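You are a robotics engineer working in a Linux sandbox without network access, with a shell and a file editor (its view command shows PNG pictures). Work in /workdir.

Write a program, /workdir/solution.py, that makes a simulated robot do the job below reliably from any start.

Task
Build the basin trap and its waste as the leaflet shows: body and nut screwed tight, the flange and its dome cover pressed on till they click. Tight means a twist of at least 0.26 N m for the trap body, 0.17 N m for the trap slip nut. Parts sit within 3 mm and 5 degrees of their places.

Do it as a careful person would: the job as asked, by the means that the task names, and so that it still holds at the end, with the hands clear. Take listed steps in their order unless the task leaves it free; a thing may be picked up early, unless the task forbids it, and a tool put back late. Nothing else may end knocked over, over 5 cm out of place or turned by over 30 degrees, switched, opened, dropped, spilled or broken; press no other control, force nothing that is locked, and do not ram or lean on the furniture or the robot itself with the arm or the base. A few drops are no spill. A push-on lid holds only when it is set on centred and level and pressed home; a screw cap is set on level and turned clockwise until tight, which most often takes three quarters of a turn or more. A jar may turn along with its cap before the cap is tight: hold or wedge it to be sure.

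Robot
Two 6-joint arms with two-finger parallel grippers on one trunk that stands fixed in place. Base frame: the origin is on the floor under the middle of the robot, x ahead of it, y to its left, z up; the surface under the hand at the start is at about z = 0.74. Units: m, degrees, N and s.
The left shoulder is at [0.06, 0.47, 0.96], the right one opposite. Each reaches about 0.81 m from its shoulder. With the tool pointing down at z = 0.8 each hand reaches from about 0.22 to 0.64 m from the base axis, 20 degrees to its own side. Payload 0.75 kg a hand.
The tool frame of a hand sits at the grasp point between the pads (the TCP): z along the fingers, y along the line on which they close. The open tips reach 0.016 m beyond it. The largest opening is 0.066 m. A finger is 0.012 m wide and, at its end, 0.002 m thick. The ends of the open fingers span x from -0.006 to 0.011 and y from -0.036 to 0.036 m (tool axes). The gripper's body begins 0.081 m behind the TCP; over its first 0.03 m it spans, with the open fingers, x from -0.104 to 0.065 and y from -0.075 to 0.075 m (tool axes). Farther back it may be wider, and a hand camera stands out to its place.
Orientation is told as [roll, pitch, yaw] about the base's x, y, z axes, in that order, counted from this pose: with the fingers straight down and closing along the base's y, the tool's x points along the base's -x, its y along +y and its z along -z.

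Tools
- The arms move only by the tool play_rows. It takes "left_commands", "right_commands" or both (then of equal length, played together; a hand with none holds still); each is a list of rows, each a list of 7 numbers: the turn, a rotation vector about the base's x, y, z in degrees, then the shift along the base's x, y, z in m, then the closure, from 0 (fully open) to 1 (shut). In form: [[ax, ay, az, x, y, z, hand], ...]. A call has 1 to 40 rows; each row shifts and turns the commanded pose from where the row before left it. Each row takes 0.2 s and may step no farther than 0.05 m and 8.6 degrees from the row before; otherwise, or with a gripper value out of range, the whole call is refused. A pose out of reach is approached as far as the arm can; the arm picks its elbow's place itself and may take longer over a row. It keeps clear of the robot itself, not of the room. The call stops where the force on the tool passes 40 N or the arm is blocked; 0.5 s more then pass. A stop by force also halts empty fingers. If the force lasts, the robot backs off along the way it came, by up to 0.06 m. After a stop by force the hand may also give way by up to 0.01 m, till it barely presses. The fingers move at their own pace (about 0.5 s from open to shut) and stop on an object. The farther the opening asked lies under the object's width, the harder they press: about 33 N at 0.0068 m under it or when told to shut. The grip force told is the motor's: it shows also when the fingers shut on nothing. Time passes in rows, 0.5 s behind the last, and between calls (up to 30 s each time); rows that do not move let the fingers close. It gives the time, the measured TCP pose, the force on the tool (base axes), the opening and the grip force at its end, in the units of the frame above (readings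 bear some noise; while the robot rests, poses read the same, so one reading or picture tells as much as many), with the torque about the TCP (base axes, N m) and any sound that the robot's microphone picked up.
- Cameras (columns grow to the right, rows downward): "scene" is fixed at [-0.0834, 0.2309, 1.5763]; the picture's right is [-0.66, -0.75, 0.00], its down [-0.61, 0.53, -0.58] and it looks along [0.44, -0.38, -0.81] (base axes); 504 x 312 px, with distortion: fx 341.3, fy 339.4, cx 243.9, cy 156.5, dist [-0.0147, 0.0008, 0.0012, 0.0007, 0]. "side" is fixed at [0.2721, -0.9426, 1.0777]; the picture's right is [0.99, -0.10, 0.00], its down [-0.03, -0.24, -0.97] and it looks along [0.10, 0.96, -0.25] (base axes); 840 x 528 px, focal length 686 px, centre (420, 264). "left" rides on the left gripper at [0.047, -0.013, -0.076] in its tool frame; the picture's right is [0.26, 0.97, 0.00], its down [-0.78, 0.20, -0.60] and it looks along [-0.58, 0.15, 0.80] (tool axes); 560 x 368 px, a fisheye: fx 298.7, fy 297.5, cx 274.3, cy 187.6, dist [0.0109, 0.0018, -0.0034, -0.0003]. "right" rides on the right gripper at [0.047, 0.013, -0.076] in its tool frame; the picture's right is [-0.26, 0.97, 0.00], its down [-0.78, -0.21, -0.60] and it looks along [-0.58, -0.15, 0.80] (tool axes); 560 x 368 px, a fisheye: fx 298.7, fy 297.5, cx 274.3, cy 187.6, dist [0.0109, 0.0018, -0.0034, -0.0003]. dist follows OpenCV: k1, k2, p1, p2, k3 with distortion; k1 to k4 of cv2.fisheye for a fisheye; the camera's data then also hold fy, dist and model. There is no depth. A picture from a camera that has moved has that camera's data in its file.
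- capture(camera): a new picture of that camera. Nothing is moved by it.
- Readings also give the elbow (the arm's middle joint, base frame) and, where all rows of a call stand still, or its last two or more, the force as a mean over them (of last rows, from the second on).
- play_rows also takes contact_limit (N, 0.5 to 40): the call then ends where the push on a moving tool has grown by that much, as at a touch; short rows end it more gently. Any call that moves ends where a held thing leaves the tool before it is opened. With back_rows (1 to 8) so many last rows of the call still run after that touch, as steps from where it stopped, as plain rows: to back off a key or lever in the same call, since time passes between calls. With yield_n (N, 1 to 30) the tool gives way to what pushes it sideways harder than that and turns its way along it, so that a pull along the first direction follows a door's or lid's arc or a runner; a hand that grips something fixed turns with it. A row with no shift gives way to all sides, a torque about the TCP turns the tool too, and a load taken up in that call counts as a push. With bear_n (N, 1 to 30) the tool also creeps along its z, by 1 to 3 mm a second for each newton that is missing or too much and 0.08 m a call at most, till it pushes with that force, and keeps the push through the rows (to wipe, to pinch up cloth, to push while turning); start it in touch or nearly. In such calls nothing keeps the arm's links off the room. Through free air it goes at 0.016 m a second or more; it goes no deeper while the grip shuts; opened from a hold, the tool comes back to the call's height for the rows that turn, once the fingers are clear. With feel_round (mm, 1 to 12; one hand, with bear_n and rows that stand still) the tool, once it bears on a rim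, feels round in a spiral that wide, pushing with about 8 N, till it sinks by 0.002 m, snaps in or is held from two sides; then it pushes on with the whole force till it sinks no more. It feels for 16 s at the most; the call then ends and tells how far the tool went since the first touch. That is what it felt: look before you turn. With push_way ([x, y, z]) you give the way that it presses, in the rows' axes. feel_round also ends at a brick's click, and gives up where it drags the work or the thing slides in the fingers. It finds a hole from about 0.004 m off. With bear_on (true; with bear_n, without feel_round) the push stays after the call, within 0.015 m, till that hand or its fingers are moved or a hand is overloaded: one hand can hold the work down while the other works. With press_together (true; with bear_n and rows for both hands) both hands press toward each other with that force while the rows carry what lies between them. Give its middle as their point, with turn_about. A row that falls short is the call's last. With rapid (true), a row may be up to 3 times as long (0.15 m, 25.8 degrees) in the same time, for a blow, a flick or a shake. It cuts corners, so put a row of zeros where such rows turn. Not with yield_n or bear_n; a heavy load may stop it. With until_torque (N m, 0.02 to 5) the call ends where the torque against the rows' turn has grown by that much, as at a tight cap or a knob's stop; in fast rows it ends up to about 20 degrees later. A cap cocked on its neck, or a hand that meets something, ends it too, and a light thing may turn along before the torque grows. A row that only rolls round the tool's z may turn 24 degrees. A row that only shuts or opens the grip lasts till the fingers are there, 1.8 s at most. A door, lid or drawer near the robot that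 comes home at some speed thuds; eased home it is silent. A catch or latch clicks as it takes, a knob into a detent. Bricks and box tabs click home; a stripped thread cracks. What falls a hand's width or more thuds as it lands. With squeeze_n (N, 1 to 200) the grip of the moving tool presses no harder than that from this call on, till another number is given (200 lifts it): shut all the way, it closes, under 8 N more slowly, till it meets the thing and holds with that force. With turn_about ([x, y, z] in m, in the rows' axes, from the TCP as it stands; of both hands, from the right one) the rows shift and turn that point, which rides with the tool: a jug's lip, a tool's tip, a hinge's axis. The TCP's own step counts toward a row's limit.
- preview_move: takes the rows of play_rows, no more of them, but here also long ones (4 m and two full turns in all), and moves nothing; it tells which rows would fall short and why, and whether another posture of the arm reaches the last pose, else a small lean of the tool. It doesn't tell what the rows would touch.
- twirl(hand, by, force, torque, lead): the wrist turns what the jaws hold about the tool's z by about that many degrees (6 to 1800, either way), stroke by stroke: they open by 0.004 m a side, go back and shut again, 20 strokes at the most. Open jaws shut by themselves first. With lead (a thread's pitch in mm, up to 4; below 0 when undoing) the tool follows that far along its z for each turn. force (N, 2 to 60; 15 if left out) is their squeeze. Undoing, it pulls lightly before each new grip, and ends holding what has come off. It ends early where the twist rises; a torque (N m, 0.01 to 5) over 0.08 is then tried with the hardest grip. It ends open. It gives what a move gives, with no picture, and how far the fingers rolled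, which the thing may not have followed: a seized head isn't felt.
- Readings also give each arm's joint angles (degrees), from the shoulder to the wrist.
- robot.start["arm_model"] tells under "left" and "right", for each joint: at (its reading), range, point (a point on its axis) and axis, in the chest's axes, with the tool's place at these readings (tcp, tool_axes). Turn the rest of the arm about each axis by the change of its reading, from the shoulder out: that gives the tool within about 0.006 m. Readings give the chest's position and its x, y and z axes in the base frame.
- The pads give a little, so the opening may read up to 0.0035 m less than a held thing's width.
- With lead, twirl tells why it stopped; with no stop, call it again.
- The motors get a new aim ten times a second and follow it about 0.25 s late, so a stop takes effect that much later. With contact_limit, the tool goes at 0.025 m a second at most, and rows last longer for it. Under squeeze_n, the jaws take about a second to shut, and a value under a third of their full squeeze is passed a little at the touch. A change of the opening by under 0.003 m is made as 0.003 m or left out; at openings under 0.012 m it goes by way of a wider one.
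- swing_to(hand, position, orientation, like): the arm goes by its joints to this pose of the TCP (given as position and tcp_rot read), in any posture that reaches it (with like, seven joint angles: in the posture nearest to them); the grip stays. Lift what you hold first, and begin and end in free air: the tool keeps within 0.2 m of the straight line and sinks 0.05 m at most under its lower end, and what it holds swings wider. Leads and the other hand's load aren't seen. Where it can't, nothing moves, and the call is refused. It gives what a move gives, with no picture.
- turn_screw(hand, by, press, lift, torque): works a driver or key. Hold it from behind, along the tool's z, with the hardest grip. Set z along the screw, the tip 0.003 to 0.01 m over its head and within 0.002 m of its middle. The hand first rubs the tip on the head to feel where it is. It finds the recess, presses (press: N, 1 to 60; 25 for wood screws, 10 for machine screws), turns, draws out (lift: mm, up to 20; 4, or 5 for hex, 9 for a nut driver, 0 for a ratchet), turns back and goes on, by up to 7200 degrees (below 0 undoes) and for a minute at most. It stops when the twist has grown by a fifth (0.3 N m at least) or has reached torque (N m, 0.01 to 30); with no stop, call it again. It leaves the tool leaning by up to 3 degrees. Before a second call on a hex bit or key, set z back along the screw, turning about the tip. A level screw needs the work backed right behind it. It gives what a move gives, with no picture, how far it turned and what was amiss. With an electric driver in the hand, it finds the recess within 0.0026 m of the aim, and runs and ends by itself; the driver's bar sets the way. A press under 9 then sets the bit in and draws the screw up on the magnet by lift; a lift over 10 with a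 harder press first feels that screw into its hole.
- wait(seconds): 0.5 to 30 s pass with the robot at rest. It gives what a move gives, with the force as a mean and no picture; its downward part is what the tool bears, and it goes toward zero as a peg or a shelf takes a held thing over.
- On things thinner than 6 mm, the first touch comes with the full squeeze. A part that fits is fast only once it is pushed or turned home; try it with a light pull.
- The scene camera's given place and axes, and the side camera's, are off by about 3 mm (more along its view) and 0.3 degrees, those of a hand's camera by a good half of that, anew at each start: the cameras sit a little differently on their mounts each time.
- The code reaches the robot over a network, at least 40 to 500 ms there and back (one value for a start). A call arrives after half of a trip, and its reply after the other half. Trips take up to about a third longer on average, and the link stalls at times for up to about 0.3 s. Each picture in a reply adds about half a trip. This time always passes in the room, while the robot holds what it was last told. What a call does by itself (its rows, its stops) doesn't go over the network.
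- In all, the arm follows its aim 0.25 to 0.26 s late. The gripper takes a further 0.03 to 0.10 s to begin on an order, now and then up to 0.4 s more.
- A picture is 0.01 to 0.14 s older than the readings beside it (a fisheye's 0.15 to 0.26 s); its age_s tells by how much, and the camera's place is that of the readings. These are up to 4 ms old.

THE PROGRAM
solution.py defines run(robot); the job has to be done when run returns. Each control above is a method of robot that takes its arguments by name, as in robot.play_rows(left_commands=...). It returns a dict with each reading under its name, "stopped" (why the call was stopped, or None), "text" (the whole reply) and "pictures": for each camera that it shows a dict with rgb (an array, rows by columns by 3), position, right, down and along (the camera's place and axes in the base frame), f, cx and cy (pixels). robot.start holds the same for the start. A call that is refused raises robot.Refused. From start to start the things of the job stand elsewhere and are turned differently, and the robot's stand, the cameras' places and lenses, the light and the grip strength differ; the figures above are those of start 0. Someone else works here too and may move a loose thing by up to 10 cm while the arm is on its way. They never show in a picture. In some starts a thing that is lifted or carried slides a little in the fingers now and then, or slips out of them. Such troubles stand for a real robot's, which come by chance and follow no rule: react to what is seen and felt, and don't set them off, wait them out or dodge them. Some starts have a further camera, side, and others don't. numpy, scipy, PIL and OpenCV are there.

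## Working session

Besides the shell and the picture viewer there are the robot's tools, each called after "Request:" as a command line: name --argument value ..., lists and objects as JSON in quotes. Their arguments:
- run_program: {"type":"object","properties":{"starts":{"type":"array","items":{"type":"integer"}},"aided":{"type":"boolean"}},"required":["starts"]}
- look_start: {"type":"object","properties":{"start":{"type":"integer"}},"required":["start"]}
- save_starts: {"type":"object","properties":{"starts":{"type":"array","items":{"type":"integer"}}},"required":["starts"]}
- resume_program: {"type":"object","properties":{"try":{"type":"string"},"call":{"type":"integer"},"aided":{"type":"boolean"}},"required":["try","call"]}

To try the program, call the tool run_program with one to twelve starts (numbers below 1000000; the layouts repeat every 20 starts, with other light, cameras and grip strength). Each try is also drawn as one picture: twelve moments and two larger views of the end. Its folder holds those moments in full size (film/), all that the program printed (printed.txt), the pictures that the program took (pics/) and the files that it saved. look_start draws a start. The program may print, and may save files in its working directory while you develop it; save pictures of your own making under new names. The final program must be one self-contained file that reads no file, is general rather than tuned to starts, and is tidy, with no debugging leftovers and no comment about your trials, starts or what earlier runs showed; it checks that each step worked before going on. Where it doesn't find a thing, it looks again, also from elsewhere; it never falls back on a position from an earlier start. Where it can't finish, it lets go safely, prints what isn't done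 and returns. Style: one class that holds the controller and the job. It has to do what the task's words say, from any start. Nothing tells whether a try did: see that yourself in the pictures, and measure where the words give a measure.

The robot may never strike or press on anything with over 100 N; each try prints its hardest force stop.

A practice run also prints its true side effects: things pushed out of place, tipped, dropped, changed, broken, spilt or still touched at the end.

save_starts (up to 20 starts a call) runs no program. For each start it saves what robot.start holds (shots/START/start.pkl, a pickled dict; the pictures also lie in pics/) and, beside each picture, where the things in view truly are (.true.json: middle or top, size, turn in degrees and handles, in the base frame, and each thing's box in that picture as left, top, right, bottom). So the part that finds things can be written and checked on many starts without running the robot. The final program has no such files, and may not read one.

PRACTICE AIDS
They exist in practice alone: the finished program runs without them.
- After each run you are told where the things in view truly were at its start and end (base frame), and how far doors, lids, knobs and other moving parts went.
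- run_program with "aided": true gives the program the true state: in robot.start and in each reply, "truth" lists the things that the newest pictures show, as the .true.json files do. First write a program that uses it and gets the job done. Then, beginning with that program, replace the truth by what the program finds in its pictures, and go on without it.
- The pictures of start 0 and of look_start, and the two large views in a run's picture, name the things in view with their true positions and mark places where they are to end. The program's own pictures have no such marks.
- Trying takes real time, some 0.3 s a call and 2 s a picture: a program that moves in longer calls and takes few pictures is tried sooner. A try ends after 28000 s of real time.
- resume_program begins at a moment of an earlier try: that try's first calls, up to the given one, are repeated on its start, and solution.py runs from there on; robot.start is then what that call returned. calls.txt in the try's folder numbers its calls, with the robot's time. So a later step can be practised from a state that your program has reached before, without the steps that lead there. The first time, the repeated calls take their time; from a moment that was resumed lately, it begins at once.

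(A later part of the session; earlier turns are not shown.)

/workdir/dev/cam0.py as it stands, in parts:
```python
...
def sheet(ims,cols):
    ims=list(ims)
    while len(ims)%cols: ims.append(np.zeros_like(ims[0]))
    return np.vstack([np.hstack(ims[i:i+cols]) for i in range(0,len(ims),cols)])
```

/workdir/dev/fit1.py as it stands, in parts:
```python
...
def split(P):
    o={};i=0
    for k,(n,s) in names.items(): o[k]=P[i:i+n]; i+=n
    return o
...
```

```bash
cd /workdir && cat src/m_motion.py src/n_planning.py
```

```text
# ------------------------------------------------------------------ the controller

HOME = np.array([10.0, -15, 90, 0, 90, 0])
# Where the right hand goes to look over the table: x, y and z in the robot's frame, lean and roll.
SURVEY = [(0.25, -0.04, 0.95, -15, -50), (0.24, -0.24, 1.01, 20, -70), (0.23, -0.40, 0.98, 10, 60),
          (0.34, -0.37, 0.97, 10, 70), (0.38, -0.41, 0.96, 30, 100), (0.47, -0.36, 1.02, 30, 160)]
# The spots of the table that it then looks at, each from a bearing against that of its arm.
OVERVIEW = [(-0.09, -0.1, 0), (0.07, -0.1, 20), (0.08, -0.3, -40), (-0.03, -0.33, 50), (-0.1, -0.3, -70),
            (-0.15, -0.18, -45)]
FIXTURES = [("nest", 0.025, 0), ("stub", 0.095, -0.135), ("peg", 0.09, 0.15), ("long rails", -0.075, 0.13),
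            ("short rails", -0.01, 0.225), ("short rails", -0.09, 0.225)]


class Setback(Exception):
    """A step did not go as planned."""


class TrapBuilder:
    """Drives both arms, keeps track of the parts and puts them together."""

    def __init__(self, robot):
        self.robot = robot
        self.arms = [SimpleNamespace(name=hand, held=None, grip=0.0, rows=0) for hand in HANDS]
        self.fixtures = [new_part(name, pose([x, y, 0])) for name, x, y in FIXTURES]
        self.parts, self.known, self.stack, self.done = {}, {}, [], []
        self.clicked, self.tightness = set(), {}
        self.leaflet = self.site = self.step = self.offered = self.lifter = None
        self.unknown_height = 0.0
        self.chance = np.random.default_rng(0)
        self.read(robot.start)
        for arm in self.arms:
            arm.aim = arm.q
            arm.errors, arm.knowledge = -0.748 * np.eye(18)[8], np.diag(ERROR_SPREAD**-2.0)
            arm.slack = np.array([[0, -1.2, -0.4, 0, 0.1, 0], [0.13, 1.05, 0.45, 0.12, 0.25, 0.15]]).T
            arm.doubt = np.eye(2) * (0.3 * arm.slack[:, 1, None, None])**2
            start = robot.start["pictures"][arm.name]
            camera = pose(start["position"], np.column_stack([start[key] for key in ("right", "down", "along")]))
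            arm.mount = inverse(forward(arm.name, arm.q)) @ camera

    # -------------------------------------------------------------- readings and rows

    def listen(self, reply):
        if "heard: snap" in reply["text"] and self.step in CLICKING:
            self.clicked.add(self.step)
        return reply

    def read(self, reply):
        self.reply = self.listen(reply)
        for arm in self.arms:
            axes = Rotation.from_euler("xyz", reply[arm.name + "_tcp_rot"], degrees=True).as_matrix()
            arm.q = sharpened(arm.name, np.delete(reply[arm.name + "_joint angles"], 2),
                              pose(reply[arm.name + "_position"], axes @ FINGERS_DOWN))
            arm.gap = reply[arm.name + "_finger_gap"]
            if arm.held:
                arm.held.pose = self.tool(arm) @ arm.hold

    def tool(self, arm, q=None):
        """Where the tool truly is, or would be at other readings."""
        return true_tool(arm.name, arm.errors, arm.q if q is None else q)

    def joints(self, arm, tool, near=None):
        """The readings at which the tool truly has this pose; None if there are none."""
        q = backward(arm.name, inverse(base_pose(arm.name, arm.errors)) @ tool, arm.q if near is None else near)
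        return q - arm.errors[:6] if q is not None and allowed(q - arm.errors[:6]) else None

    def play(self, arm, aims, **options):
        """Send the motors through these joint angles, in rows of allowed length."""
        rows = []
        for aim in aims:
            step = step_between(forward(arm.name, arm.aim), forward(arm.name, aim))
            count = int(max(np.linalg.norm(step[:3]) / 0.045, np.linalg.norm(step[3:]) / 8.4)) + 1
            rows += [[*(np.roll(step, 3) / count).tolist(), float(arm.grip)]] * count
            arm.aim = aim
        arm.rows += len(rows)
        for first in range(0, len(rows), 40):
            self.read(self.robot.play_rows(**{arm.name + "_commands": rows[first:first + 40]}, **options))
            if self.reply["stopped"] or "out of reach" in self.reply["text"]:
                for each in self.arms:
                    if each is arm or each.name + " hand" in str(self.reply["stopped"]):
                        each.aim, each.rows = each.q, np.inf
                raise Setback("the arm was stopped: " + str(self.reply["stopped"] or "out of reach"))

    def swing(self, arm, q):
        """Go by the joints to q. This also makes the motors' aim known exactly."""
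        arm.aim, arm.rows = q + arm.slack[:, 0] * leverage(arm.name, q), 0
        tool = forward(arm.name, arm.aim)
        angles = Rotation.from_matrix(tool[:3, :3] @ FINGERS_DOWN).as_euler("xyz", degrees=True)
        self.read(self.robot.swing_to(hand=arm.name, position=tool[:3, 3].tolist(), orientation=angles.tolist(),
                                      like=np.insert(arm.aim, 2, 0).tolist()))

    def steer(self, arm, path, free=True, push=np.zeros(3)):
        """Lead the joints along a path, aiming ahead by what sag and friction hold back."""
        start = arm.q
        ways = np.clip(np.diff([start, *path], axis=0) / 0.03, -1, 1)
        levers, drag = [leverage(arm.name, q) for q in (start, *path)], arm.slack[:, 1]
        rests = [start, *path] + arm.slack[:, 0] * levers + strain_for(arm.name, start, push)
        aims = rests + drag * np.vstack([ways[0], ways])
        self.play(arm, [*aims, aims[-1], aims[-1], rests[-1]])
        arm.doubt[:, 0, 0] += (drag * np.abs(path[-1] - start)[1:].max() / 50)**2 + (drag / 40)**2
        for joint in np.flatnonzero(free & (np.abs(ways[-1]) == 1) & (levers[-1] > 0.45)):
            blend, doubt = np.array([levers[-1][joint], ways[-1, joint]]), arm.doubt[joint]
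            short = np.clip(path[-1][joint] - arm.q[joint], -0.7, 0.7)
            doubt[0, 0] += max(abs(short) - 0.5, 0)**2
            gain = doubt @ blend / (blend @ doubt @ blend + 0.13**2)
            arm.slack[joint] += gain * short
            doubt -= np.outer(gain, blend @ doubt)

    def between(self, arm, start, end, pace=1.0):
        """Joint angles from start to end, a row apart."""
        travel = np.abs(end - start) @ np.linalg.norm(jacobian(arm.name, start)[:3], axis=0)
        count = int(max(travel / 0.05, np.linalg.norm(end - start) / 8) / pace) + 1
        return list(np.linspace(start, end, count + 1)[1:])

    def line(self, arm, start, goal, stride=0.02):
        """Joint angles that take the tool in a straight line to a pose; None if it can't."""
        tool, path = self.tool(arm, start), [start]
        step = step_between(tool, goal)
        count = int(max(np.linalg.norm(step[:3]) / stride, np.linalg.norm(step[3:]) / 8)) + 1
        for share in np.linspace(0, 1, count + 1)[1:]:
            path.append(self.joints(arm, nudged(tool, share * step), path[-1]))
            if path[-1] is None or np.abs(path[-1] - path[-2]).max() > 30 or path[-1][4] * path[-2][4] < 0:
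                return None
        return path[1:]

    def go(self, arm, goal, stride=0.01, **options):
        """Take the tool in a straight line to a pose."""
        path = self.line(arm, arm.q, goal, stride)
        if path is None:
            raise Setback("the %s hand cannot go straight on" % arm.name)
        self.steer(arm, path, **options)

    def settle(self, arm, goal, within=0.5 * MM, tries=5):
        """Correct the tool's pose till it is that close to the goal or, after so many tries, nearly so;
        return how close it has come."""
        for leeway in [1] * tries + [2, 2.5, 3, np.inf]:
            miss = np.linalg.norm(step_between(self.tool(arm), goal) * [1, 1, 0.5, MM, MM, MM])
            if miss < within * leeway:
                break
            self.go(arm, goal, 5 * MM)
        return miss

    def dip(self, arm, point, target, depth):
        """Take a point of the tool down through a target, and on by a depth. Every joint that moves
        lands a little off, so the wrist is trimmed first, and then the shoulder moves alone."""
        for tries_left in range(10, -1, -1):
            at, slope = slopes(lambda q: carry(self.tool(arm, q), point), arm.q, [0.01] * 6)
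            change = np.zeros(6)
            change[[1, 3, 4]] = np.linalg.lstsq(slope[:, [1, 3, 4]], target - at, rcond=0.05)[0]
            off = abs(change) * np.linalg.norm(slope, axis=0) * [0, 0, 0, 1, 1, 0] > (0.4 - 0.02 * tries_left) * MM
            if not off.any() or not tries_left:
                break
            self.steer(arm, [arm.q + change * off])
        dip = np.eye(6)[1] * (target[2] - depth - at[2]) / slope[2, 1]
        self.steer(arm, [arm.q + dip / 2, arm.q + dip], free=False)

    def lower(self, arm, goal, most, until=lambda: False):
        """Go down to a pose, pushing harder (N) where it does not give, up to the most."""
        push, stride, left = 0, 3 * MM, self.tool(arm)[2, 3] - goal[2, 3]
        while left > 0.6 * MM and push <= most and not until():
            try:
                self.go(arm, shifted(goal, Z * max(left - stride, 0)), 1.5 * MM, free=False, push=-Z * push)
            except Setback:
                if "force" in str(self.reply["stopped"]):
                    return
                raise
            before, left = left, self.tool(arm)[2, 3] - goal[2, 3]
            if before - left < 0.35 * min(stride, before):
                push, stride = push + 3, 3 * MM
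            elif not push:
                stride = min(stride + 2 * MM, 7 * MM, max(left / 2, 3 * MM))

    def ease(self, arm):
        """Stop pushing, and stay in place."""
        self.play(arm, [arm.q + arm.slack[:, 0] * leverage(arm.name, arm.q)] * 2)

    def set_grip(self, arm, gap, squeeze=200):
        arm.grip = float(np.clip(1 - gap / FULL_GAP, 0, 1))
        self.play(arm, [arm.aim], squeeze_n=squeeze)

    # -------------------------------------------------------------- looking

    def snap(self, arm):
        picture = self.listen(self.robot.capture(camera=arm.name))["pictures"][arm.name]
        lens = SimpleNamespace(focus=np.array([picture["f"], picture["fy"]]), dist=picture["dist"],
                               centre=np.array([picture["cx"], picture["cy"]]))
        shot = SimpleNamespace(hand=arm.name, q=arm.q, gap=arm.gap, lens=lens, tool=self.tool(arm),
                               camera=true_camera(arm, arm.errors, arm.q),
                               image=cv2.GaussianBlur(picture["rgb"].astype(np.float32), (0, 0), 0.7))
        shot.outline = board_outline(shot)
        return shot

    def look(self, arm):
        """A shot from where the hand is. What it shows of the board keeps the arm calibrated."""
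        shot, other = self.snap(arm), self.other(arm)
        calibrate(arm, [shot], [2, 1, 0.5, 0.5])
        shot.tool, shot.camera, shot.balance = self.tool(arm), true_camera(arm, arm.errors, arm.q), arm.balance
        close = np.linalg.norm(self.tool(other)[:3, 3] - shot.camera[:3, 3]) < 0.35
        prepare(shot, *[self.tool(other), other.gap] * int(close))
        if arm.held:
            arm.held.pose = shot.tool @ arm.hold
        return shot

    def survey(self):
        """Photograph the table from all round with each hand, and calibrate its arm from that."""
        shots = []
        for arm in self.arms:
            self.swing(arm, HOME)
        for arm in self.arms:
            side, own = MIRROR[arm.name], []
            for x, y, height, lean, roll in SURVEY:
                place = np.array([x, side * y, height - 0.748])
                heading = bearing(place - SHOULDER[arm.name])
                goal = self.joints(arm, pose(place, tool_axes(heading, lean, side * roll)))
                self.steer(arm, self.between(arm, arm.q, goal))
                own.append(self.snap(arm))
            self.steer(arm, self.between(arm, arm.q, HOME))
            shots.append(own)
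        middle = board_middle(sum(shots, []))
        for arm, own in zip(self.arms, shots):
            arm.errors[6:9] -= middle
            calibrate(arm, own, [30, 20, 12, 8, 5, 3, 2, 1.2, 0.8, 0.5, 0.5])
            arm.balance = white_balance(own)
            for shot in own:
                shot.balance = arm.balance
                prepare(shot)
        return sum(shots, [])

    # -------------------------------------------------------------- finding the way

    def other(self, arm):
        return self.arms[arm is self.arms[0]]

    def shoulder(self, arm):
        return carry(base_pose(arm.name, arm.errors), SHOULDER[arm.name])

    def parts_but(self, *but):
        return [part for part in self.parts.values() if not any(part is one for one in but)]

    def cloud(self, arm, q, gap):
        """Points on a hand and its forearm, and the room that each of them needs."""
        tool = self.tool(arm, q)
        elbow = carry(base_pose(arm.name, arm.errors), elbow_at(arm.name, q))
        forearm = np.linspace(elbow, carry(tool, -Z * HAND_LENGTH), 8)
        return np.vstack([hand_points(tool, gap), forearm]), np.r_[HAND_MARGIN, [0.045] * 8]

    def room(self, points, *but):
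        """Distance of points from the table and all that lies on it."""
        centre = points.mean(0)
        span = np.linalg.norm(points - centre, axis=1).max() + 0.12
        near = [part for part in self.parts_but(*but) + self.fixtures
                if np.linalg.norm(part.pose[:3, 3] - centre) < span]
        return np.min([points[:, 2] - floor_under(points) - self.unknown_height,
                       off_leaflet(points, self.leaflet), distance_to(points, near)], 0)

    def margins(self, arm, q, gap, but=(), load=False):
        """The room that each point of a hand, and of its load, has to spare at these joint angles."""
        points, needs = self.cloud(arm, q, gap)
        if load:
            points = np.vstack([points, carry(self.tool(arm, q) @ arm.hold, arm.held.skin)])
            needs = np.r_[needs, np.zeros(len(arm.held.skin))]
        other = self.other(arm)
        theirs, their_needs = self.cloud(other, other.q, other.gap)
        apart, index = cKDTree(theirs).query(points, distance_upper_bound=0.12)
        apart -= np.r_[their_needs, 0][index] + 0.004
        own = off_platform(carry(inverse(base_pose(arm.name, arm.errors)), points))
        return np.min([self.room(points, arm.held, *but), apart, own], 0) - needs

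    def clearance(self, arm, q):
        return self.margins(arm, q, arm.gap, load=bool(arm.held)).min()

    def way_up(self, arm, q, rise, back=0.0):
        """Joint angles that raise the tool and back it off, drawing it in as far as the arm's length asks."""
        tool = shifted(backed(self.tool(arm, q), back), Z * rise)
        wrist = carry(tool, -Z * HAND_LENGTH) - self.shoulder(arm)
        excess = np.linalg.norm(wrist[:2]) - np.sqrt(max(0.598**2 - wrist[2]**2, 0))
        return self.line(arm, q, shifted(tool, -unit(wrist * [1, 1, 0]) * max(excess, 0)), 0.03) if rise + back else []

    def route(self, arm, goal, detours=0):
        """The lowest clear path to joint angles: direct, by way of home or by one of some random
        detours. None if there is none."""
        least = min(self.clearance(arm, arm.q), self.clearance(arm, goal))
        need = min(0.015, 0.7 * least - MM, least - MM) - 0.003 * (detours > 0)
        level = self.tool(arm, goal)[2, 3] - self.tool(arm)[2, 3]
        rises = [(0, 0)] + [(rise + max(level, 0), rise + max(-level, 0)) for rise in (0, 0.04, 0.09, 0.15, 0.22)]
        ends = [(self.way_up(arm, arm.q, first, back), self.way_up(arm, goal, last, back))
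                for back in (0, 0.06) for first, last in rises]
        asides = filter(allowed, [end + self.chance.normal(0, 15, 6) for end in [arm.q, goal] * detours])
        for via, (out, into) in product([[], [HOME], *([aside] for aside in asides)], ends):
            if out is None or into is None:
                continue
            stops = [[arm.q, *out][-1], *via, [goal, *into][-1]]
            over = sum((self.between(arm, a, b) for a, b in zip(stops, stops[1:])), [])
            path = out + over + [goal, *into][::-1][1:]
            if all(self.clearance(arm, q) > need for q in path) and \
                    all(self.clearance(arm, (a + b) / 2) > need for a, b in zip([arm.q, *path], path)):
                return path
        return None

    def travel(self, arm, goal):
        """Go to joint angles round whatever is in the way, swinging by the joints through a straight wrist."""
        if np.abs(goal - arm.q).max() < 1:
            return
        path = self.route(arm, goal) or self.route(arm, goal, 40)
        if path is None:
            raise Setback("found no clear way for the %s hand" % arm.name)
        for bend, stretch in groupby((q for q in path if abs(q[4]) > STRAIGHT_WRIST), lambda q: np.sign(q[4])):
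            stretch = list(stretch)
            if bend != np.sign(arm.q[4]):
                self.swing(arm, stretch[0])
            self.steer(arm, stretch)

    def strain(self, q):
        """How awkward a posture is: near a straight elbow or wrist, or a joint's limit."""
        spare = np.minimum(q - JOINT_LOW, JOINT_HIGH - q).min()
        wrist = max(30 - abs(q[4]), 0) + 10 * (q[4] < 0) + (abs(q[3]) + abs(q[5])) / 40
        return max(50 - q[2], 0) + max(12 - spare, 0) + wrist

    def easiest(self, arm, options, gap, rise=0.0, but=(), wound=False):
        """Of some (cost, tool pose), the one that is least awkward and least crowded, with room
        to back off and to rise; None if none is clear. Wound, the wrist can turn far clockwise.
        A part lies in the fingers a little otherwise than planned, so a loaded hand makes do with less room."""
        ranked, best, least = [], None, (-4 if arm.held else -1) * MM
        for cost, tool in options:
            q = self.joints(arm, tool, HOME)
            near = q is not None and [q, *(self.joints(arm, there, q) for there in
                                           (backed(tool, 0.03), shifted(tool, Z * rise)))]
            if near and all(at is not None for at in near):
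                cost += max(map(self.strain, near)) + wound * (MIRROR[arm.name] * q[5] + 160) / 4
                ranked.append(SimpleNamespace(cost=cost, arm=arm, tool=tool, near=near))
        for option in sorted(ranked, key=lambda option: option.cost):
            if best and best.cost < option.cost + 0.5 * best.crowding:
                break
            margins = np.concatenate([self.margins(arm, q, gap, but) for q in option.near[:2]])
            option.crowding = 300 * np.linalg.norm(np.maximum(0.008 - margins, 0))
            option.cost += option.crowding + 3000 * max(0.002 - margins.min(), 0)
            if margins.min() > least and (best is None or option.cost < best.cost):
                best = option
        return best

    def viewpoint(self, arm, target, distance, lean, heading, either_way=False):
        """Joint angles from which a hand sees a point, as nearly as may be from that far, at that
        lean and along that heading; None if it can't see the point at all."""
        options, own = [], bearing(target - self.shoulder(arm))
        sight = arm.mount[:3, :3] @ unit(np.array([0, -0.27, 1]))
        for swing, tip, scale in product(range(-90, 91, 15), (-15, 0, 15, 30, 45, 60), (1, 1.2, 1.5, 1.9)):
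            axes = tool_axes(own + swing, tip)
            q = self.joints(arm, pose(target - axes @ (arm.mount[:3, 3] + sight * distance * scale), axes), HOME)
            if q is not None:
                askew = abs(wrap(2 * (own + swing - heading)) / 2 if either_way else wrap(own + swing - heading))
                options.append((40 * scale + abs(tip - lean) / 2 + askew / 3 + self.strain(q) / 4, q))
        others = [part for part in self.parts.values() if distance_to(target[None], [part])[0] > 0.02]
        for _, q in sorted(options, key=lambda option: option[0])[:120]:
            eye = true_camera(arm, arm.errors, q)[:3, 3]
            if not hidden(target[None], eye, others)[0] and self.clearance(arm, q) > 0.018 and self.route(arm, q):
                return q
        return None

    def park(self, arm):
        """Send a hand home. Over many rows, or at a stop, the motors' aim strays from what is known of it."""
        self.travel(arm, HOME)
        if arm.rows > 100:
            self.swing(arm, HOME)

    def park_both(self):
        """Send both hands home, first the one that has a clear way."""
        for arm in sorted(self.arms, key=lambda arm: self.route(arm, HOME) is None):
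            self.park(arm)
```

```bash
cd /workdir && ls runs | tail -70 | tr '\n' ' ' && ls v | head -100 | tr '\n' ' ' && cat dev/picsheet.py dev/caps.py dev/mkck.py && cat build.py && cat exp/job.py
```

```text
035_start20 035_start21 036_start42 036_start44 036_start45 036_start49 036_start54 036_start60 037_start45 038_start45 039_start45 040_start43 040_start46 040_start48 040_start49 040_start52 040_start55 040_start61 040_start64 041_start43 041_start46 041_start48 041_start49 041_start52 041_start55 041_start61 041_start64 042_start68 042_start70 042_start71 042_start73 042_start76 042_start77 042_start78 042_start79 043_start80 043_start81 043_start82 043_start83 043_start87 043_start89 043_start95 043_start96 046_start100 046_start104 046_start105 046_start106 046_start108 046_start112 046_start114 046_start117 047_start200 047_start203 047_start205 047_start207 047_start208 047_start211 047_start217 047_start219 049_start221 049_start222 049_start224 049_start226 049_start229 049_start230 049_start232 049_start233 051_start229 052_start229 053_start229 a.png b.png ck_229.pkl dry_a.txt dry_b.txt hands0.png hands1.png leaf3.png loc1.pkl s0a.txt s0b.txt s1a.txt s1b.txt scenes0.png scenes1.png side0.png sides0.png sides1.png sides2.png sides3.png spots stock """picsheet.py RUN START COLS CROP calls... -> v/a.png"""
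import sys,glob,cv2,numpy as np
sys.path.insert(0,'/workdir/dev'); from cam0 import sheet
d=glob.glob('/workdir/runs/%03d_start%s'%(int(sys.argv[1]),sys.argv[2]))[0]; cols=int(sys.argv[3]); crop=int(sys.argv[4]); ims=[]
num=lambda f:int(f.split('/')[-1].split('_')[0])
files=sorted([f for f in glob.glob(d+'/pics/*.png') if num(f)>0],key=num)
calls=[int(l.split()[0]) for l in open(d+'/calls.txt') if 'capture' in l]
F=dict(zip(calls,files))
for n in sys.argv[5:]:
    f=F[int(n)]; im=cv2.imread(f)[::-1,::-1].copy()
    if crop: im=cv2.resize(im[max(0,230-crop//2):230+crop//2,280-crop//2:280+crop//2],(400,400),interpolation=cv2.INTER_CUBIC)
    cv2.putText(im,'%s %s'%(n,f.split('/')[-1]),(3,16),0,.55,(0,255,255),2); ims.append(im)
cv2.imwrite('/workdir/v/a.png',sheet(ims,cols))
import glob,sys
d=glob.glob('/workdir/runs/%03d_start%s'%(int(sys.argv[1]),sys.argv[2]))[0]
num=lambda f:int(f.split('/')[-1].split('_')[0])
files=sorted([f for f in glob.glob(d+'/pics/*.png') if num(f)>0],key=num)
L=[l.split() for l in open(d+'/calls.txt')]
caps=[l for l in L if 'capture' in l]
print(' '.join('%s@%d%s'%(l[0],float(l[1]),f.split('_')[-1][0]) for l,f in zip(caps,files) if int(sys.argv[3])<=int(l[0])<=int(sys.argv[4])))
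print('swings',' '.join(l[0] for l in L if 'swing_to' in l and int(sys.argv[3])<=int(l[0])<=int(sys.argv[4])))
"""mkck.py RUN START CALL NDONE OFFERED boardx boardy boardyaw bowlx bowly -> v/ck_START.pkl : a state to resume a final-build run from (hands at home)"""
import sys; A=sys.argv[1:]; sys.argv=sys.argv[:1]
exec(open('/workdir/dev/replay.py').read())
run,start,call,ndone=map(int,A[:4]); offered=A[4]; bx,by,byaw,x,y=map(float,A[5:])
b=replayed(run,start); b.shots(30,75)
c=carry(inverse(pose([bx,by,.748],turn(Z*(byaw+90)))),[x,y,.748])*[1,1,0]
b.done=list(RECIPES)[:ndone]; b.step=list(RECIPES)[ndone]; b.offered=None if offered=='-' else offered
b.stack=[new_part(n,pose(c+Z*RECIPES[n].seat)) for n in b.done]; b.parts={p.name:p for p in b.stack}; b.site=c
V={k:v for k,v in vars(b).items() if k not in('robot','reply','first','files','dir')}; V['from_work']=1; V['rehome']=1
pickle.dump((call,V,{}),open('/workdir/v/ck_%d.pkl'%start,'wb')); print(c)
"""python build.py [exp.py [checkpoint.pkl]] -> solution.py"""
import sys,glob,base64,zlib
src=''.join(open(f).read() for f in sorted(glob.glob('/workdir/src/*.py')) if len(sys.argv)==1 or 'z_run' not in f)
if len(sys.argv)>1:
    ck=repr(base64.b85encode(zlib.compress(open(sys.argv[2],'rb').read()))) if len(sys.argv)>2 else 'None'
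    src+=open('/workdir/dev/harness.py').read()+'\nCHECKPOINT = '+ck+'\n'+open('/workdir/exp/proto.py').read()*('X_' in open(sys.argv[1]).read())+open(sys.argv[1]).read()
compile(src,'solution.py','exec'); open('/workdir/solution.py','w').write(src); print(len(src.split('\n')),'lines')
# traced full job
def fmt(v): return np.round(np.asarray(v) * 1e3, 1).tolist()
def where(p): return '%s at %s tilt %.1f' % (p.name, fmt(p.pose[:3, 3]), angle(p.pose[:3, 2], Z))
def truth_of(n):
    t = TRUTH.get(n)
    return ' | true mid %s tilt %s z %s' % (np.round(true_at(n) * 1e3).tolist(), t['tilt'], np.round((np.array(t['foot_top_z']) - .748) * 1e3).tolist()) if t and 'board' in TRUTH else ''
_is_seen = is_seen
def is_seen(part, shots, others):
    r = _is_seen(part, shots, others); is_seen.last = (round(float(agreement(part, shots, others)), 3), bool(r)); return r
class T_(TrapBuilder):
    tag = ''
    def say(s, *a): print('[%d %.0fs]' % (s.robot.n, s.reply['time']), *a)
    def mark(s):
        sync()
        for sh in SHOTS[-2:]:
            if s.robot.n - sh['n'] < 3: sh['drawn'] = {n: p.pose.copy() for n, p in s.parts.items()}
    def snap(s, arm):
        sh = TrapBuilder.snap(s, arm); keep(sh, str(s.step), s.robot.png); sh.slim.update(n=s.robot.n, drawn={n: p.pose.copy() for n, p in s.parts.items()}); return sh
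    def survey(s):
        r = TrapBuilder.survey(s); sync(); return r
    def take_stock(s, *a):
        TrapBuilder.take_stock(s, *a)
        for p in s.parts.values(): s.say('stock', where(p), truth_of(p.name))
        s.stock_call = s.robot.n
    def find_loose_parts(s, shots):
        s.quiet = True; r = TrapBuilder.find_loose_parts(s, shots); s.quiet = False; s.say('doubts', fmt(r), 'found', len(s.parts)); return r
    def build_in(s, name):
        s.tries = getattr(s, 'tries', 0) + 1; checkpoint(s, '%02d_%s' % (s.tries, name)); s.say('=== STEP', name); TrapBuilder.build_in(s, name)
    def choose_site(s):
        r = TrapBuilder.choose_site(s); s.say('site', fmt(r), 'reach', s.reaches(r[None]).ravel(), 'in way', [p.name for p in s.in_the_way(r)]); return r
    def plan(s, part, places, *a):
        t = time.process_time(); r = TrapBuilder.plan(s, part, places, *a)
        s.say('plan', part.name, len(places), 'places ->', r and (r.arm.name, 'slant %.0f' % angle(r.grasp[:3, 2], -Z), 'lean %.0f' % angle(r.tool[:3, 2], -Z), 'cost %.0f' % r.cost, r.near[0].round().tolist()), 'cpu %.1f' % (time.process_time() - t)); return r
    def refit(s, part, shots, shift):
        T = part.pose; r = TrapBuilder.refit(s, part, shots, shift); s.mark()
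        if not getattr(s, 'quiet', 0): s.say('refit', where(part), 'moved', fmt(step_between(T, part.pose)[:3]), is_seen.last, truth_of(part.name))
        return r
    def close_on(s, arm, part):
        try: TrapBuilder.close_on(s, arm, part)
        finally: s.say('closed gap', fmt(arm.gap))
    def check_hold(s, arm, shot):
        H = arm.hold; TrapBuilder.check_hold(s, arm, shot); s.mark(); d = step_between(H, arm.hold)
        s.say('hold', arm.held.name, 'change', fmt(d[:3]), d[3:].round(1), 'agree %.2f' % agreement(arm.held, [shot], []), 'gap', fmt(arm.gap))
    def bring(s, arm, *a):
        r = TrapBuilder.bring(s, arm, *a); s.say('brought to', fmt(r[:3, 3]), 'q', arm.q.round()); return r
    def find_stack(s, shots, *a):
        T = s.stack[0].pose; r = TrapBuilder.find_stack(s, shots, *a); s.mark(); s.stack_note = 'stack moved %s agree %.2f' % (fmt((s.stack[0].pose - T)[:2, 3]), r); return r
    def sight(s, arm):
        TrapBuilder.sight(s, arm); s.mark(); p = arm.held; b = s.parts[RECIPES[s.step].onto]
        s.say('sight: off axis', fmt(p.pose[:2, 3] - s.on_axis(p.pose[2, 3])[:2]), 'z', fmt(p.pose[2, 3]), 'tilt', np.degrees(p.pose[:2, 2]).round(1), 'base tilt', np.degrees(b.pose[:2, 2]).round(1), s.stack_note)
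    def settle(s, arm, goal, within=.0005, tries=5):
        n = s.robot.n; r = TrapBuilder.settle(s, arm, goal, within, tries)
        if within < .0008: s.say('  settled', fmt(step_between(goal, s.tool(arm))[:3]), 'in', s.robot.n - n)
        return r
    def lower(s, arm, goal, most, *a):
        n = s.robot.n; s.pushed = 0
        try: TrapBuilder.lower(s, arm, goal, most, *a)
        finally: s.say('  lowered: left', fmt(step_between(goal, s.tool(arm))[:3]), 'in', s.robot.n - n, 'push', s.pushed, 'F', s.reply[arm.name + '_ft_force'])
    def steer(s, arm, path, free=True, push=np.zeros(3)):
        s.pushed = -push[2]; TrapBuilder.steer(s, arm, path, free, push)
        if hasattr(s, 'turning'): s.turning.append('%d:%.2f/%.1f/z%.1f' % (-push[2], s.reply[arm.name + '_torque'][2], abs(arm.aim[5] - arm.q[5]), s.tool(arm)[2, 3] * 1e3))
    def stroke(s, arm, part):
        s.turning = []; q = arm.q[5]
        try: return TrapBuilder.stroke(s, arm, part)
        finally: s.say('stroke', arm.name, 'q5 %.0f..%.0f' % (q, arm.q[5]), ' '.join(s.turning)); del s.turning
    def take_hold(s, part):
        checkpoint(s, 'hold%d' % s.robot.n); r = TrapBuilder.take_hold(s, part); s.mark(); s.say('regrip', where(part), s.stack_note, truth_of(part.name)); return r
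    def lift_stack(s, arm, h):
        TrapBuilder.lift_stack(s, arm, h); s.say('lifted', where(s.stack[0]), 'gap', fmt(arm.gap))
    def brace(s, arm):
        TrapBuilder.brace(s, arm); h = s.other(arm); s.say('braced', h.name, h.q.round(), 'lean %.0f' % angle(s.tool(h)[:3, 2], -Z), s.stack_note, truth_of('bowl'), 'F', s.reply[arm.name + '_ft_force'], s.reply[h.name + '_ft_force'])
    def twist(s, arm, n):
        r = TrapBuilder.twist(s, arm, n); s.twists.append('%.0f:%.2f/%.1f%s' % (arm.q[5], r, abs(arm.aim[5] - arm.q[5]), '*' * (n > 1))); return r
    def tighten(s, arm, part):
        s.twists = []
        try: return TrapBuilder.tighten(s, arm, part)
        finally: s.say('tighten', arm.name, len(s.twists), 'run %.2f' % np.median([float(t.split(':')[1].split('/')[0]) for t in s.twists] or [0]), ' '.join(s.twists[-24:]))
    def inspect(s, arm, part):
        try: r = TrapBuilder.inspect(s, arm, part)
        finally: s.mark(); s.say('inspect', where(part), is_seen.last, s.stack_note, truth_of(part.name))
        s.say('  proud', fmt(r)); return r
    def view(s, arm, *w):
        r = TrapBuilder.view(s, arm, *w)
        if not r: s.say('no viewpoint', arm.name, fmt(w[0]))
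        return r
    def dip(s, arm, point, target, depth):
        n = s.robot.n; TrapBuilder.dip(s, arm, point, target, depth); s.say('  dipped in', s.robot.n - n, 'off', fmt(carry(s.tool(arm), point) - target), 'F', s.reply[arm.name + '_ft_force'])
    def route(s, arm, goal, detours=0):
        r = TrapBuilder.route(s, arm, goal, detours)
        if detours: s.say('DETOUR', arm.name, r is not None, arm.q.round(), goal.round())
        return r
    def swing(s, arm, q):
        a = arm.q; TrapBuilder.swing(s, arm, q)
        if s.leaflet is not None and (np.abs(q - HOME).max() > 0 or np.abs(a - q).max() > 2 or np.abs(arm.q - q).max() > 2): s.say('swing', arm.name, a.round(), q.round(), 'off', (arm.q - q).round(1))
    def work(s):
        s.setbacks = getattr(s, 'setbacks', -1) + 1
        if s.setbacks > MAX_SETBACKS: raise KeyboardInterrupt('too many setbacks')
        try:
            if s.resumed: s.resumed = False; return s.carry_on()
            s.from_work = 1; checkpoint(s, 'work%d' % s.setbacks); s.from_work = 0; return TrapBuilder.work(s)
        except Exception as e:
            if not isinstance(e, Setback): print('ERROR', traceback.format_exc()[-1500:])
            s.say('SETBACK', e, [f.name for f in traceback.extract_tb(e.__traceback__) if f.name not in ('steer', 'play')][-7:]); raise
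MAX_SETBACKS = 6
def experiment(robot):
    b = builder(robot, T_); b.setbacks = -1; b.resumed = CHECKPOINT is not None and not getattr(b, 'from_work', 0); b.build(); b.say('finished', b.done)
    print(' ' * 2000); b.say('finished', len(b.done), 'setbacks', b.setbacks)
```

```bash
cd /workdir && python dev/caps.py 49 229 330 620; python dev/caps.py 49 232 480 620; ls runs/049_start229 | head; ls runs/041_start49; grep -n "pipe" runs/041_start49/printed.txt | head -60
```

```text
423@777l 425@786r 431@813l 434@818l 444@831l 446@838l 457@854l 462@869r 465@873r 471@881r 474@894l 475@894r 476@895l 478@897r 479@897l 502@941r 503@941l 508@946r 510@948l 516@970l 519@975l 526@984l 529@998r 530@998l 531@998r 534@1002l 535@1002r 544@1016l 545@1016r 550@1021l 552@1023r 558@1044l 560@1048l 568@1058l 571@1072r 572@1072l 573@1072r 575@1075l 576@1075r 589@1095l 590@1096r 595@1100l 597@1103r 604@1125r 608@1130r 614@1138r 617@1150l 618@1150r 619@1150l
swings 411 427 459 513 554 599 601
528@1118r 531@1130l 538@1155l 541@1159l 551@1175l 554@1190r 555@1190l 556@1191r 559@1195l 560@1196r 577@1230l 578@1230r 583@1238l 585@1240r 591@1264l 594@1270l 601@1281l 604@1295r 605@1295l 606@1296r 609@1300l 610@1300r
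swings 519 535 587
calls.txt
film
film.png
pics
printed.txt
solution.py
calls.txt
ck_01_bowl.pkl
ck_02_seal.pkl
ck_03_body.pkl
ck_04_body.pkl
ck_05_pipe.pkl
ck_06_washer.pkl
ck_07_ring.pkl
ck_08_nut.pkl
ck_09_flange.pkl
ck_10_basket.pkl
ck_11_basket.pkl
ck_12_dome.pkl
ck_hold218.pkl
ck_hold238.pkl
ck_hold258.pkl
ck_hold515.pkl
ck_hold847.pkl
ck_hold868.pkl
ck_hold888.pkl
ck_hold908.pkl
ck_work0.pkl
ck_work1.pkl
ck_work2.pkl
film
film.png
log.pkl
pics
printed.txt
shots.pkl
solution.py
8:[50 124s] stock pipe at [265.3, 302.1, 8.3] tilt 90.2  | true mid [216.0, 283.0, 7.0] tilt 90 z [-12.0, 27.0]
112:[512 919s] stock pipe at [167.2, 264.6, 7.8] tilt 89.7  | true mid [216.0, 283.0, 7.0] tilt 90 z [-12.0, 27.0]
134:checkpoint 05_pipe call 636
135:[636 1052s] === STEP pipe
136:[638 1066s] plan pipe 24 places -> None cpu 0.0
137:[638 1066s] plan pipe 120 places -> None cpu 0.3
138:[638 1066s] plan pipe 120 places -> ('left', 'slant 40', 'lean 50', 'cost 7', [37.0, 51.0, 83.0, -74.0, 45.0, 120.0]) cpu 1.4
139:[641 1074s] refit pipe at [267.9, 302.9, 7.2] tilt 90.1 moved [2.6, 0.9, -1.2] (0.158, True)  | true mid [216.0, 283.0, 7.0] tilt 90 z [-12.0, 27.0]
140:[644 1078s] refit pipe at [267.0, 302.6, 7.3] tilt 90.0 moved [-0.8, -0.3, 0.1] (0.18, True)  | true mid [216.0, 283.0, 7.0] tilt 90 z [-12.0, 27.0]
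143:[653 1091s] hold pipe change [-1.0, -2.0, -0.8] [ 1.4 -0.  -0. ] agree 0.15 gap 30.4
145:[655 1099s] hold pipe change [-0.0, 0.1, 0.4] [ 0.1  0.1 -0. ] agree 0.22 gap 30.1
147:[666 1115s] refit pipe at [-111.5, -84.6, 0.1] tilt 0.0 moved [0.1, 1.6, 0.3] (0.166, True)  | true mid [-111.0, -85.0, 52.0] tilt 180 z [0.0, 105.0]
148:[667 1124s] plan pipe 24 places -> ('right', 'slant 10', 'lean 10', 'cost 0', [53.0, 20.0, 106.0, -2.0, 44.0, 6.0]) cpu 0.3
149:[670 1129s] refit pipe at [-110.9, -84.8, -0.0] tilt 0.0 moved [0.6, -0.2, -0.1] (0.216, True)  | true mid [-111.0, -85.0, 52.0] tilt 180 z [0.0, 105.0]
150:[672 1132s] refit pipe at [-111.2, -84.8, 0.0] tilt 0.0 moved [-0.3, 0.0, 0.0] (0.217, True)  | true mid [-111.0, -85.0, 52.0] tilt 180 z [0.0, 105.0]
153:[678 1140s] hold pipe change [-0.4, -1.3, -0.8] [ 0.9 -0.3  0. ] agree 0.21 gap 31.1
155:[683 1153s] hold pipe change [0.1, 0.1, -0.1] [-0.1  0.1  0. ] agree 0.17 gap 31.1
157:[686 1156s] hold pipe change [0.1, 0.0, -0.0] [-0.1  0.  -0. ] agree 0.16 gap 31.1
161:[704 1187s] hold pipe change [0.1, -0.8, 0.3] [ 0.7  0.2 -0. ] agree 0.08 gap 31.1
163:[711 1194s] inspect pipe at [-103.1, 53.0, 66.1] tilt 0.1 (0.188, True) stack moved [-0.1, -0.1] agree 0.12  | true mid [-103.0, 52.0, 118.0] tilt 180 z [66.0, 171.0]
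300:[1265 2114s] stock pipe at [-98.8, 54.8, 66.0] tilt 0.0  | true mid [-98.0, 53.0, 118.0] tilt 180 z [66.0, 171.0]
348:[1378 2335s] finished ['bowl', 'seal', 'body', 'pipe', 'washer', 'ring', 'nut', 'flange', 'basket', 'dome']
```

View /workdir/v/leaf3.png

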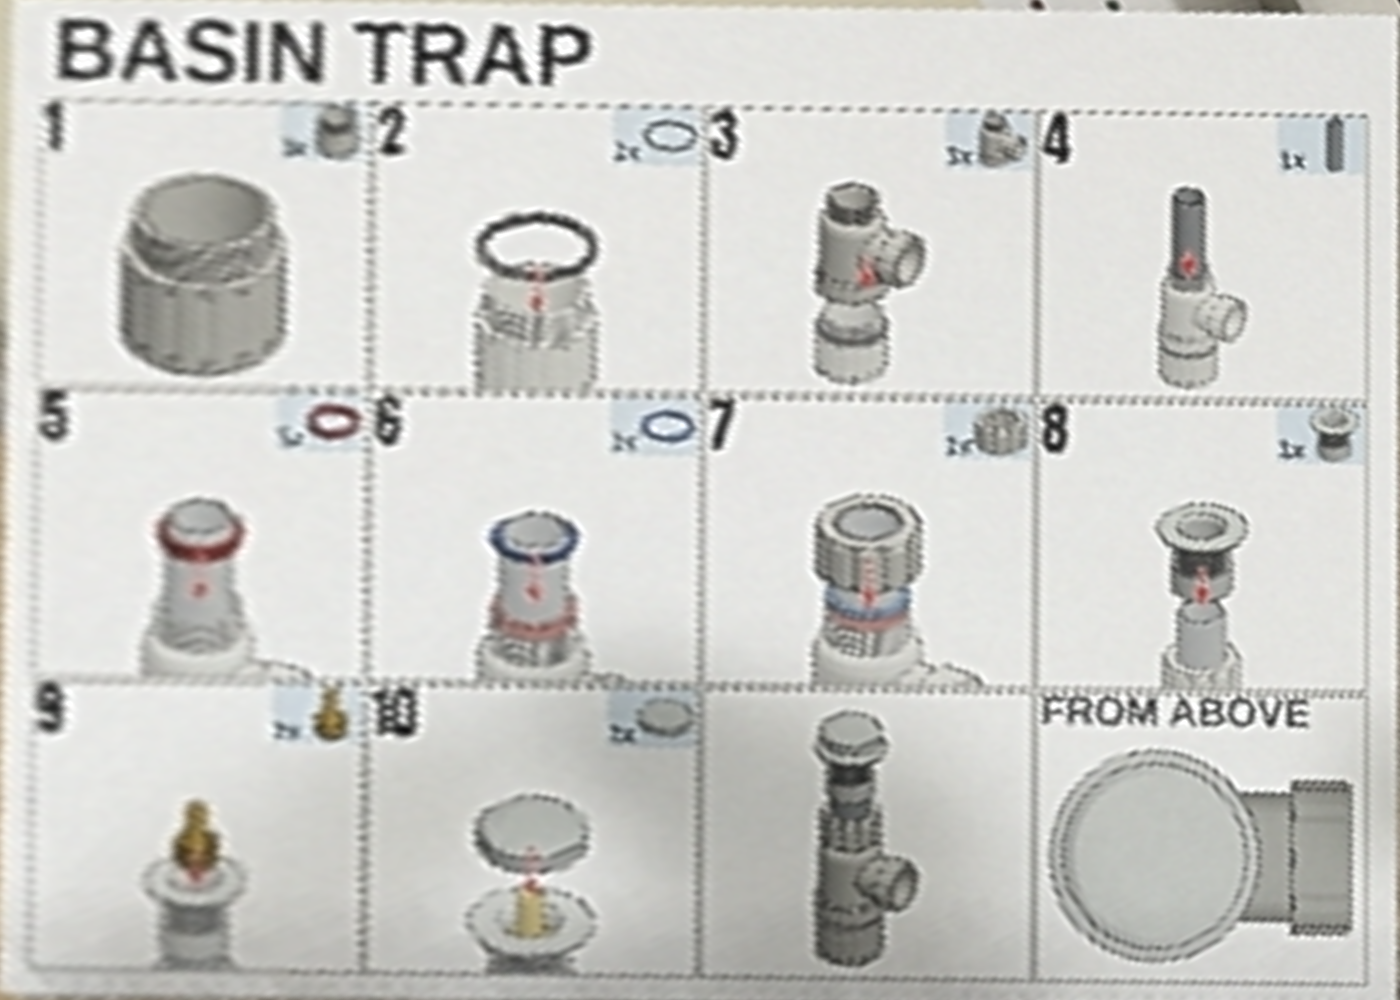

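```bash
cd /workdir && grep -n "capture\|squeeze" runs/049_start229/calls.txt | awk '$1+0>340 && $1+0<480' | cut -c1-140 | head -50; python dev/caps.py 49 229 200 430; python dev/picsheet.py 49 229 4 0 423 425 431 434 444 446 457 462 465 471 474 475
```

```text
423:423 777.4 s capture
425:425 786.4 s capture
431:431 813.5 s capture
434:434 818.0 s capture
444:444 831.9 s capture
446:446 838.2 s capture
457:457 854.6 s capture
462:462 869.1 s capture
465:465 873.8 s capture
471:471 881.8 s capture
474:474 894.8 s capture
475:475 894.9 s capture
476:476 895.0 s capture
478:478 897.2 s capture
479:479 897.3 s capture
210@456r 215@468r 218@472r 224@480r 227@493l 228@493r 229@493l 231@495r 232@495l 240@507r 241@507l 257@554l 278@598l 299@642l 309@661r 423@777l 425@786r
swings 212 254 411 427
```

View /workdir/v/a.png

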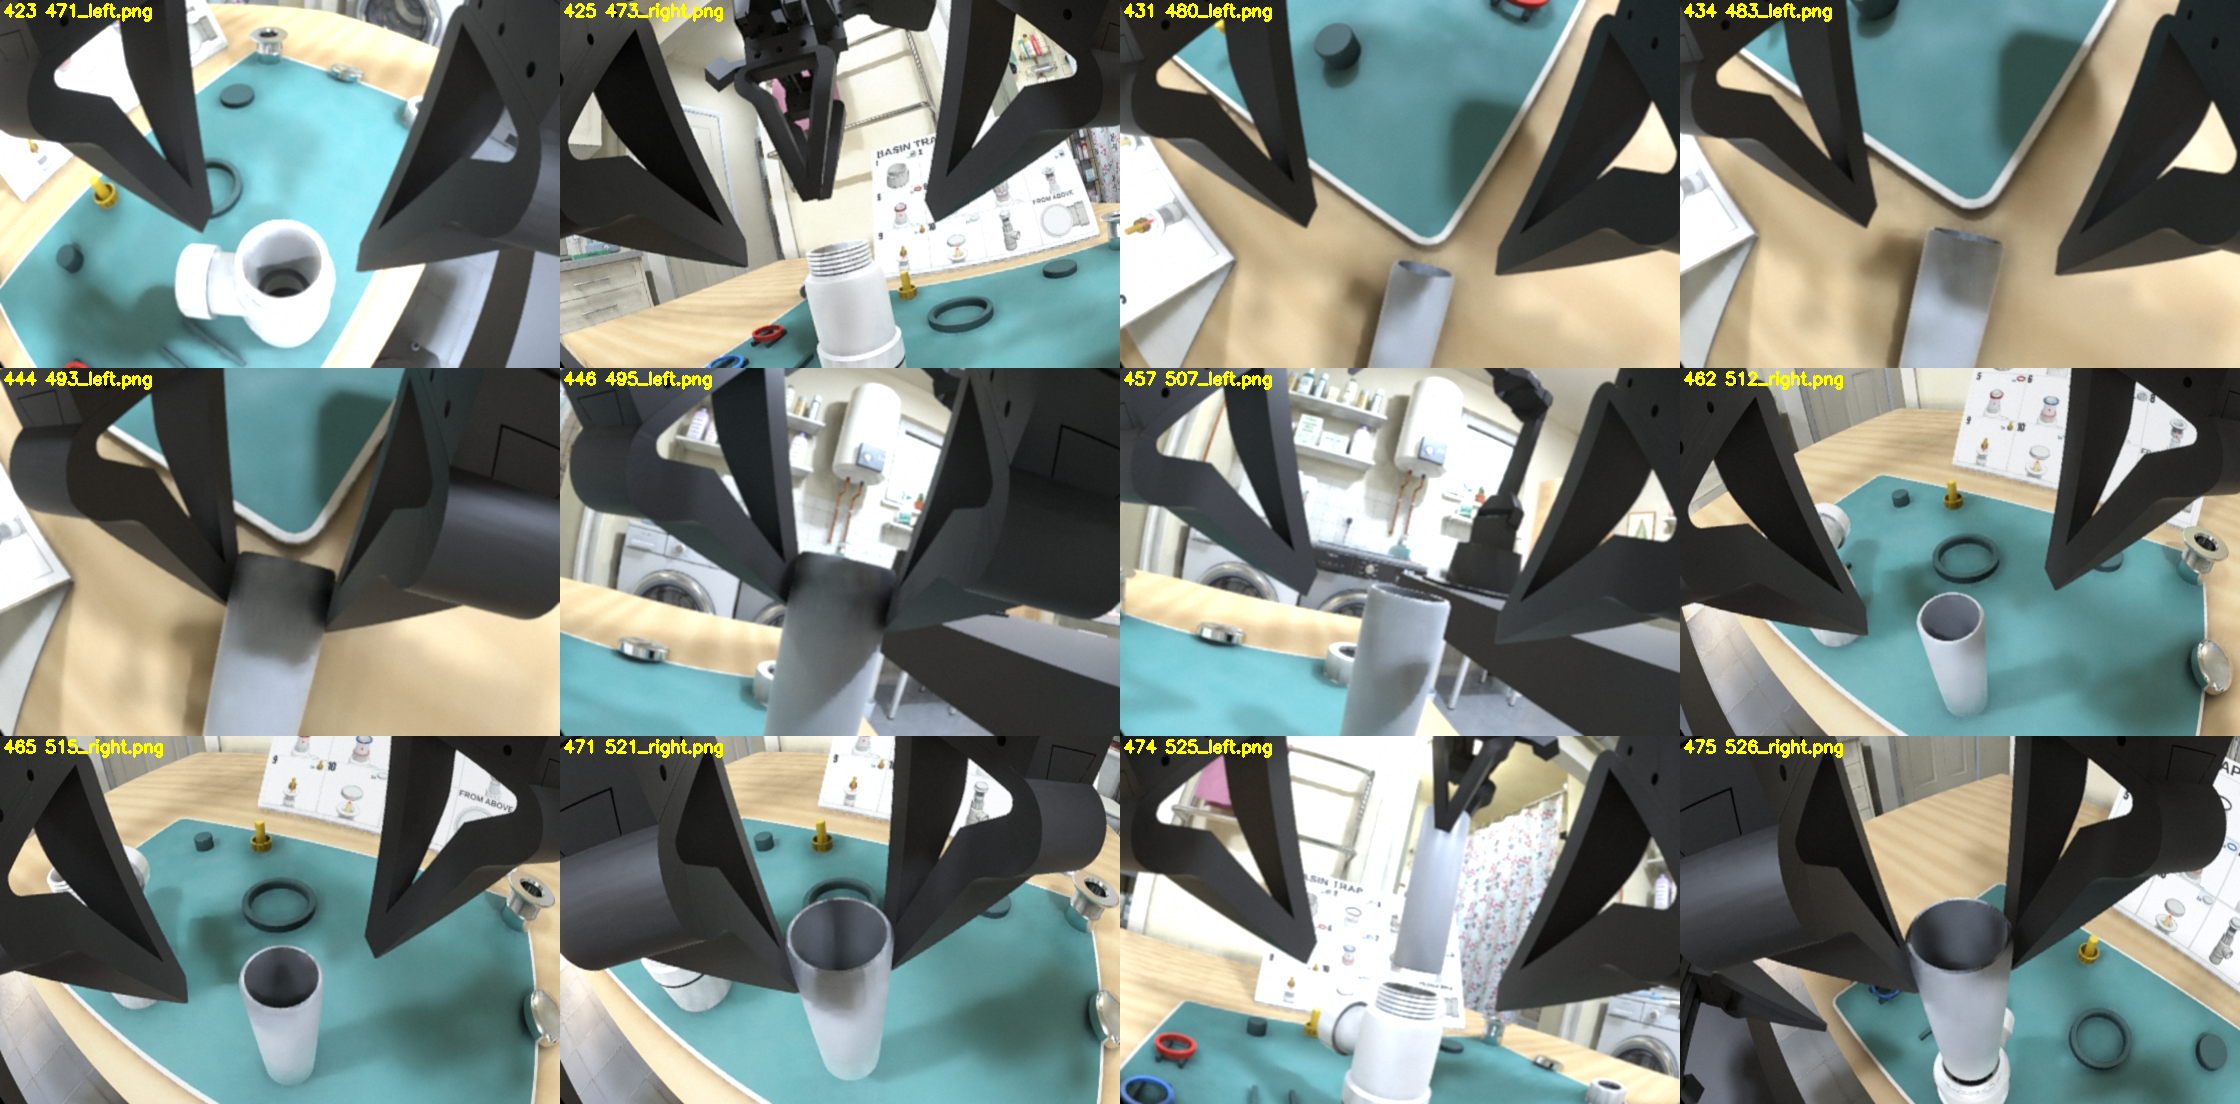

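```bash
cd /workdir && cat > dev/crops.py <<'EOF'
"""crops.py 'RUN START CALL x y size' ... -> v/a.png (coordinates in the 180-rotated picture)"""
import sys,glob,cv2,numpy as np
sys.path.insert(0,'/workdir/dev'); from cam0 import sheet
ims=[]
for a in sys.argv[2:]:
    run,start,call,x,y,s=map(int,a.split())
    d=glob.glob('/workdir/runs/%03d_start%s'%(run,start))[0]
    num=lambda f:int(f.split('/')[-1].split('_')[0])
    files=sorted([f for f in glob.glob(d+'/pics/*.png') if num(f)>0],key=num)
    calls=[int(l.split()[0]) for l in open(d+'/calls.txt') if 'capture' in l]
    im=cv2.imread(dict(zip(calls,files))[call])[::-1,::-1].copy()
    im=cv2.getRectSubPix(im,(s,s),(x,y)); im=cv2.resize(im,(480,480),interpolation=cv2.INTER_CUBIC)
    cv2.putText(im,'%d/%d'%(start,call),(3,16),0,.55,(0,255,255),2); ims.append(im)
cv2.imwrite('/workdir/v/a.png',sheet(ims,int(sys.argv[1])))
EOF
python dev/picsheet.py 49 232 4 0 528 531 538 551 554 555 577 578 583 585 591 594
```

```text
(no output)
```

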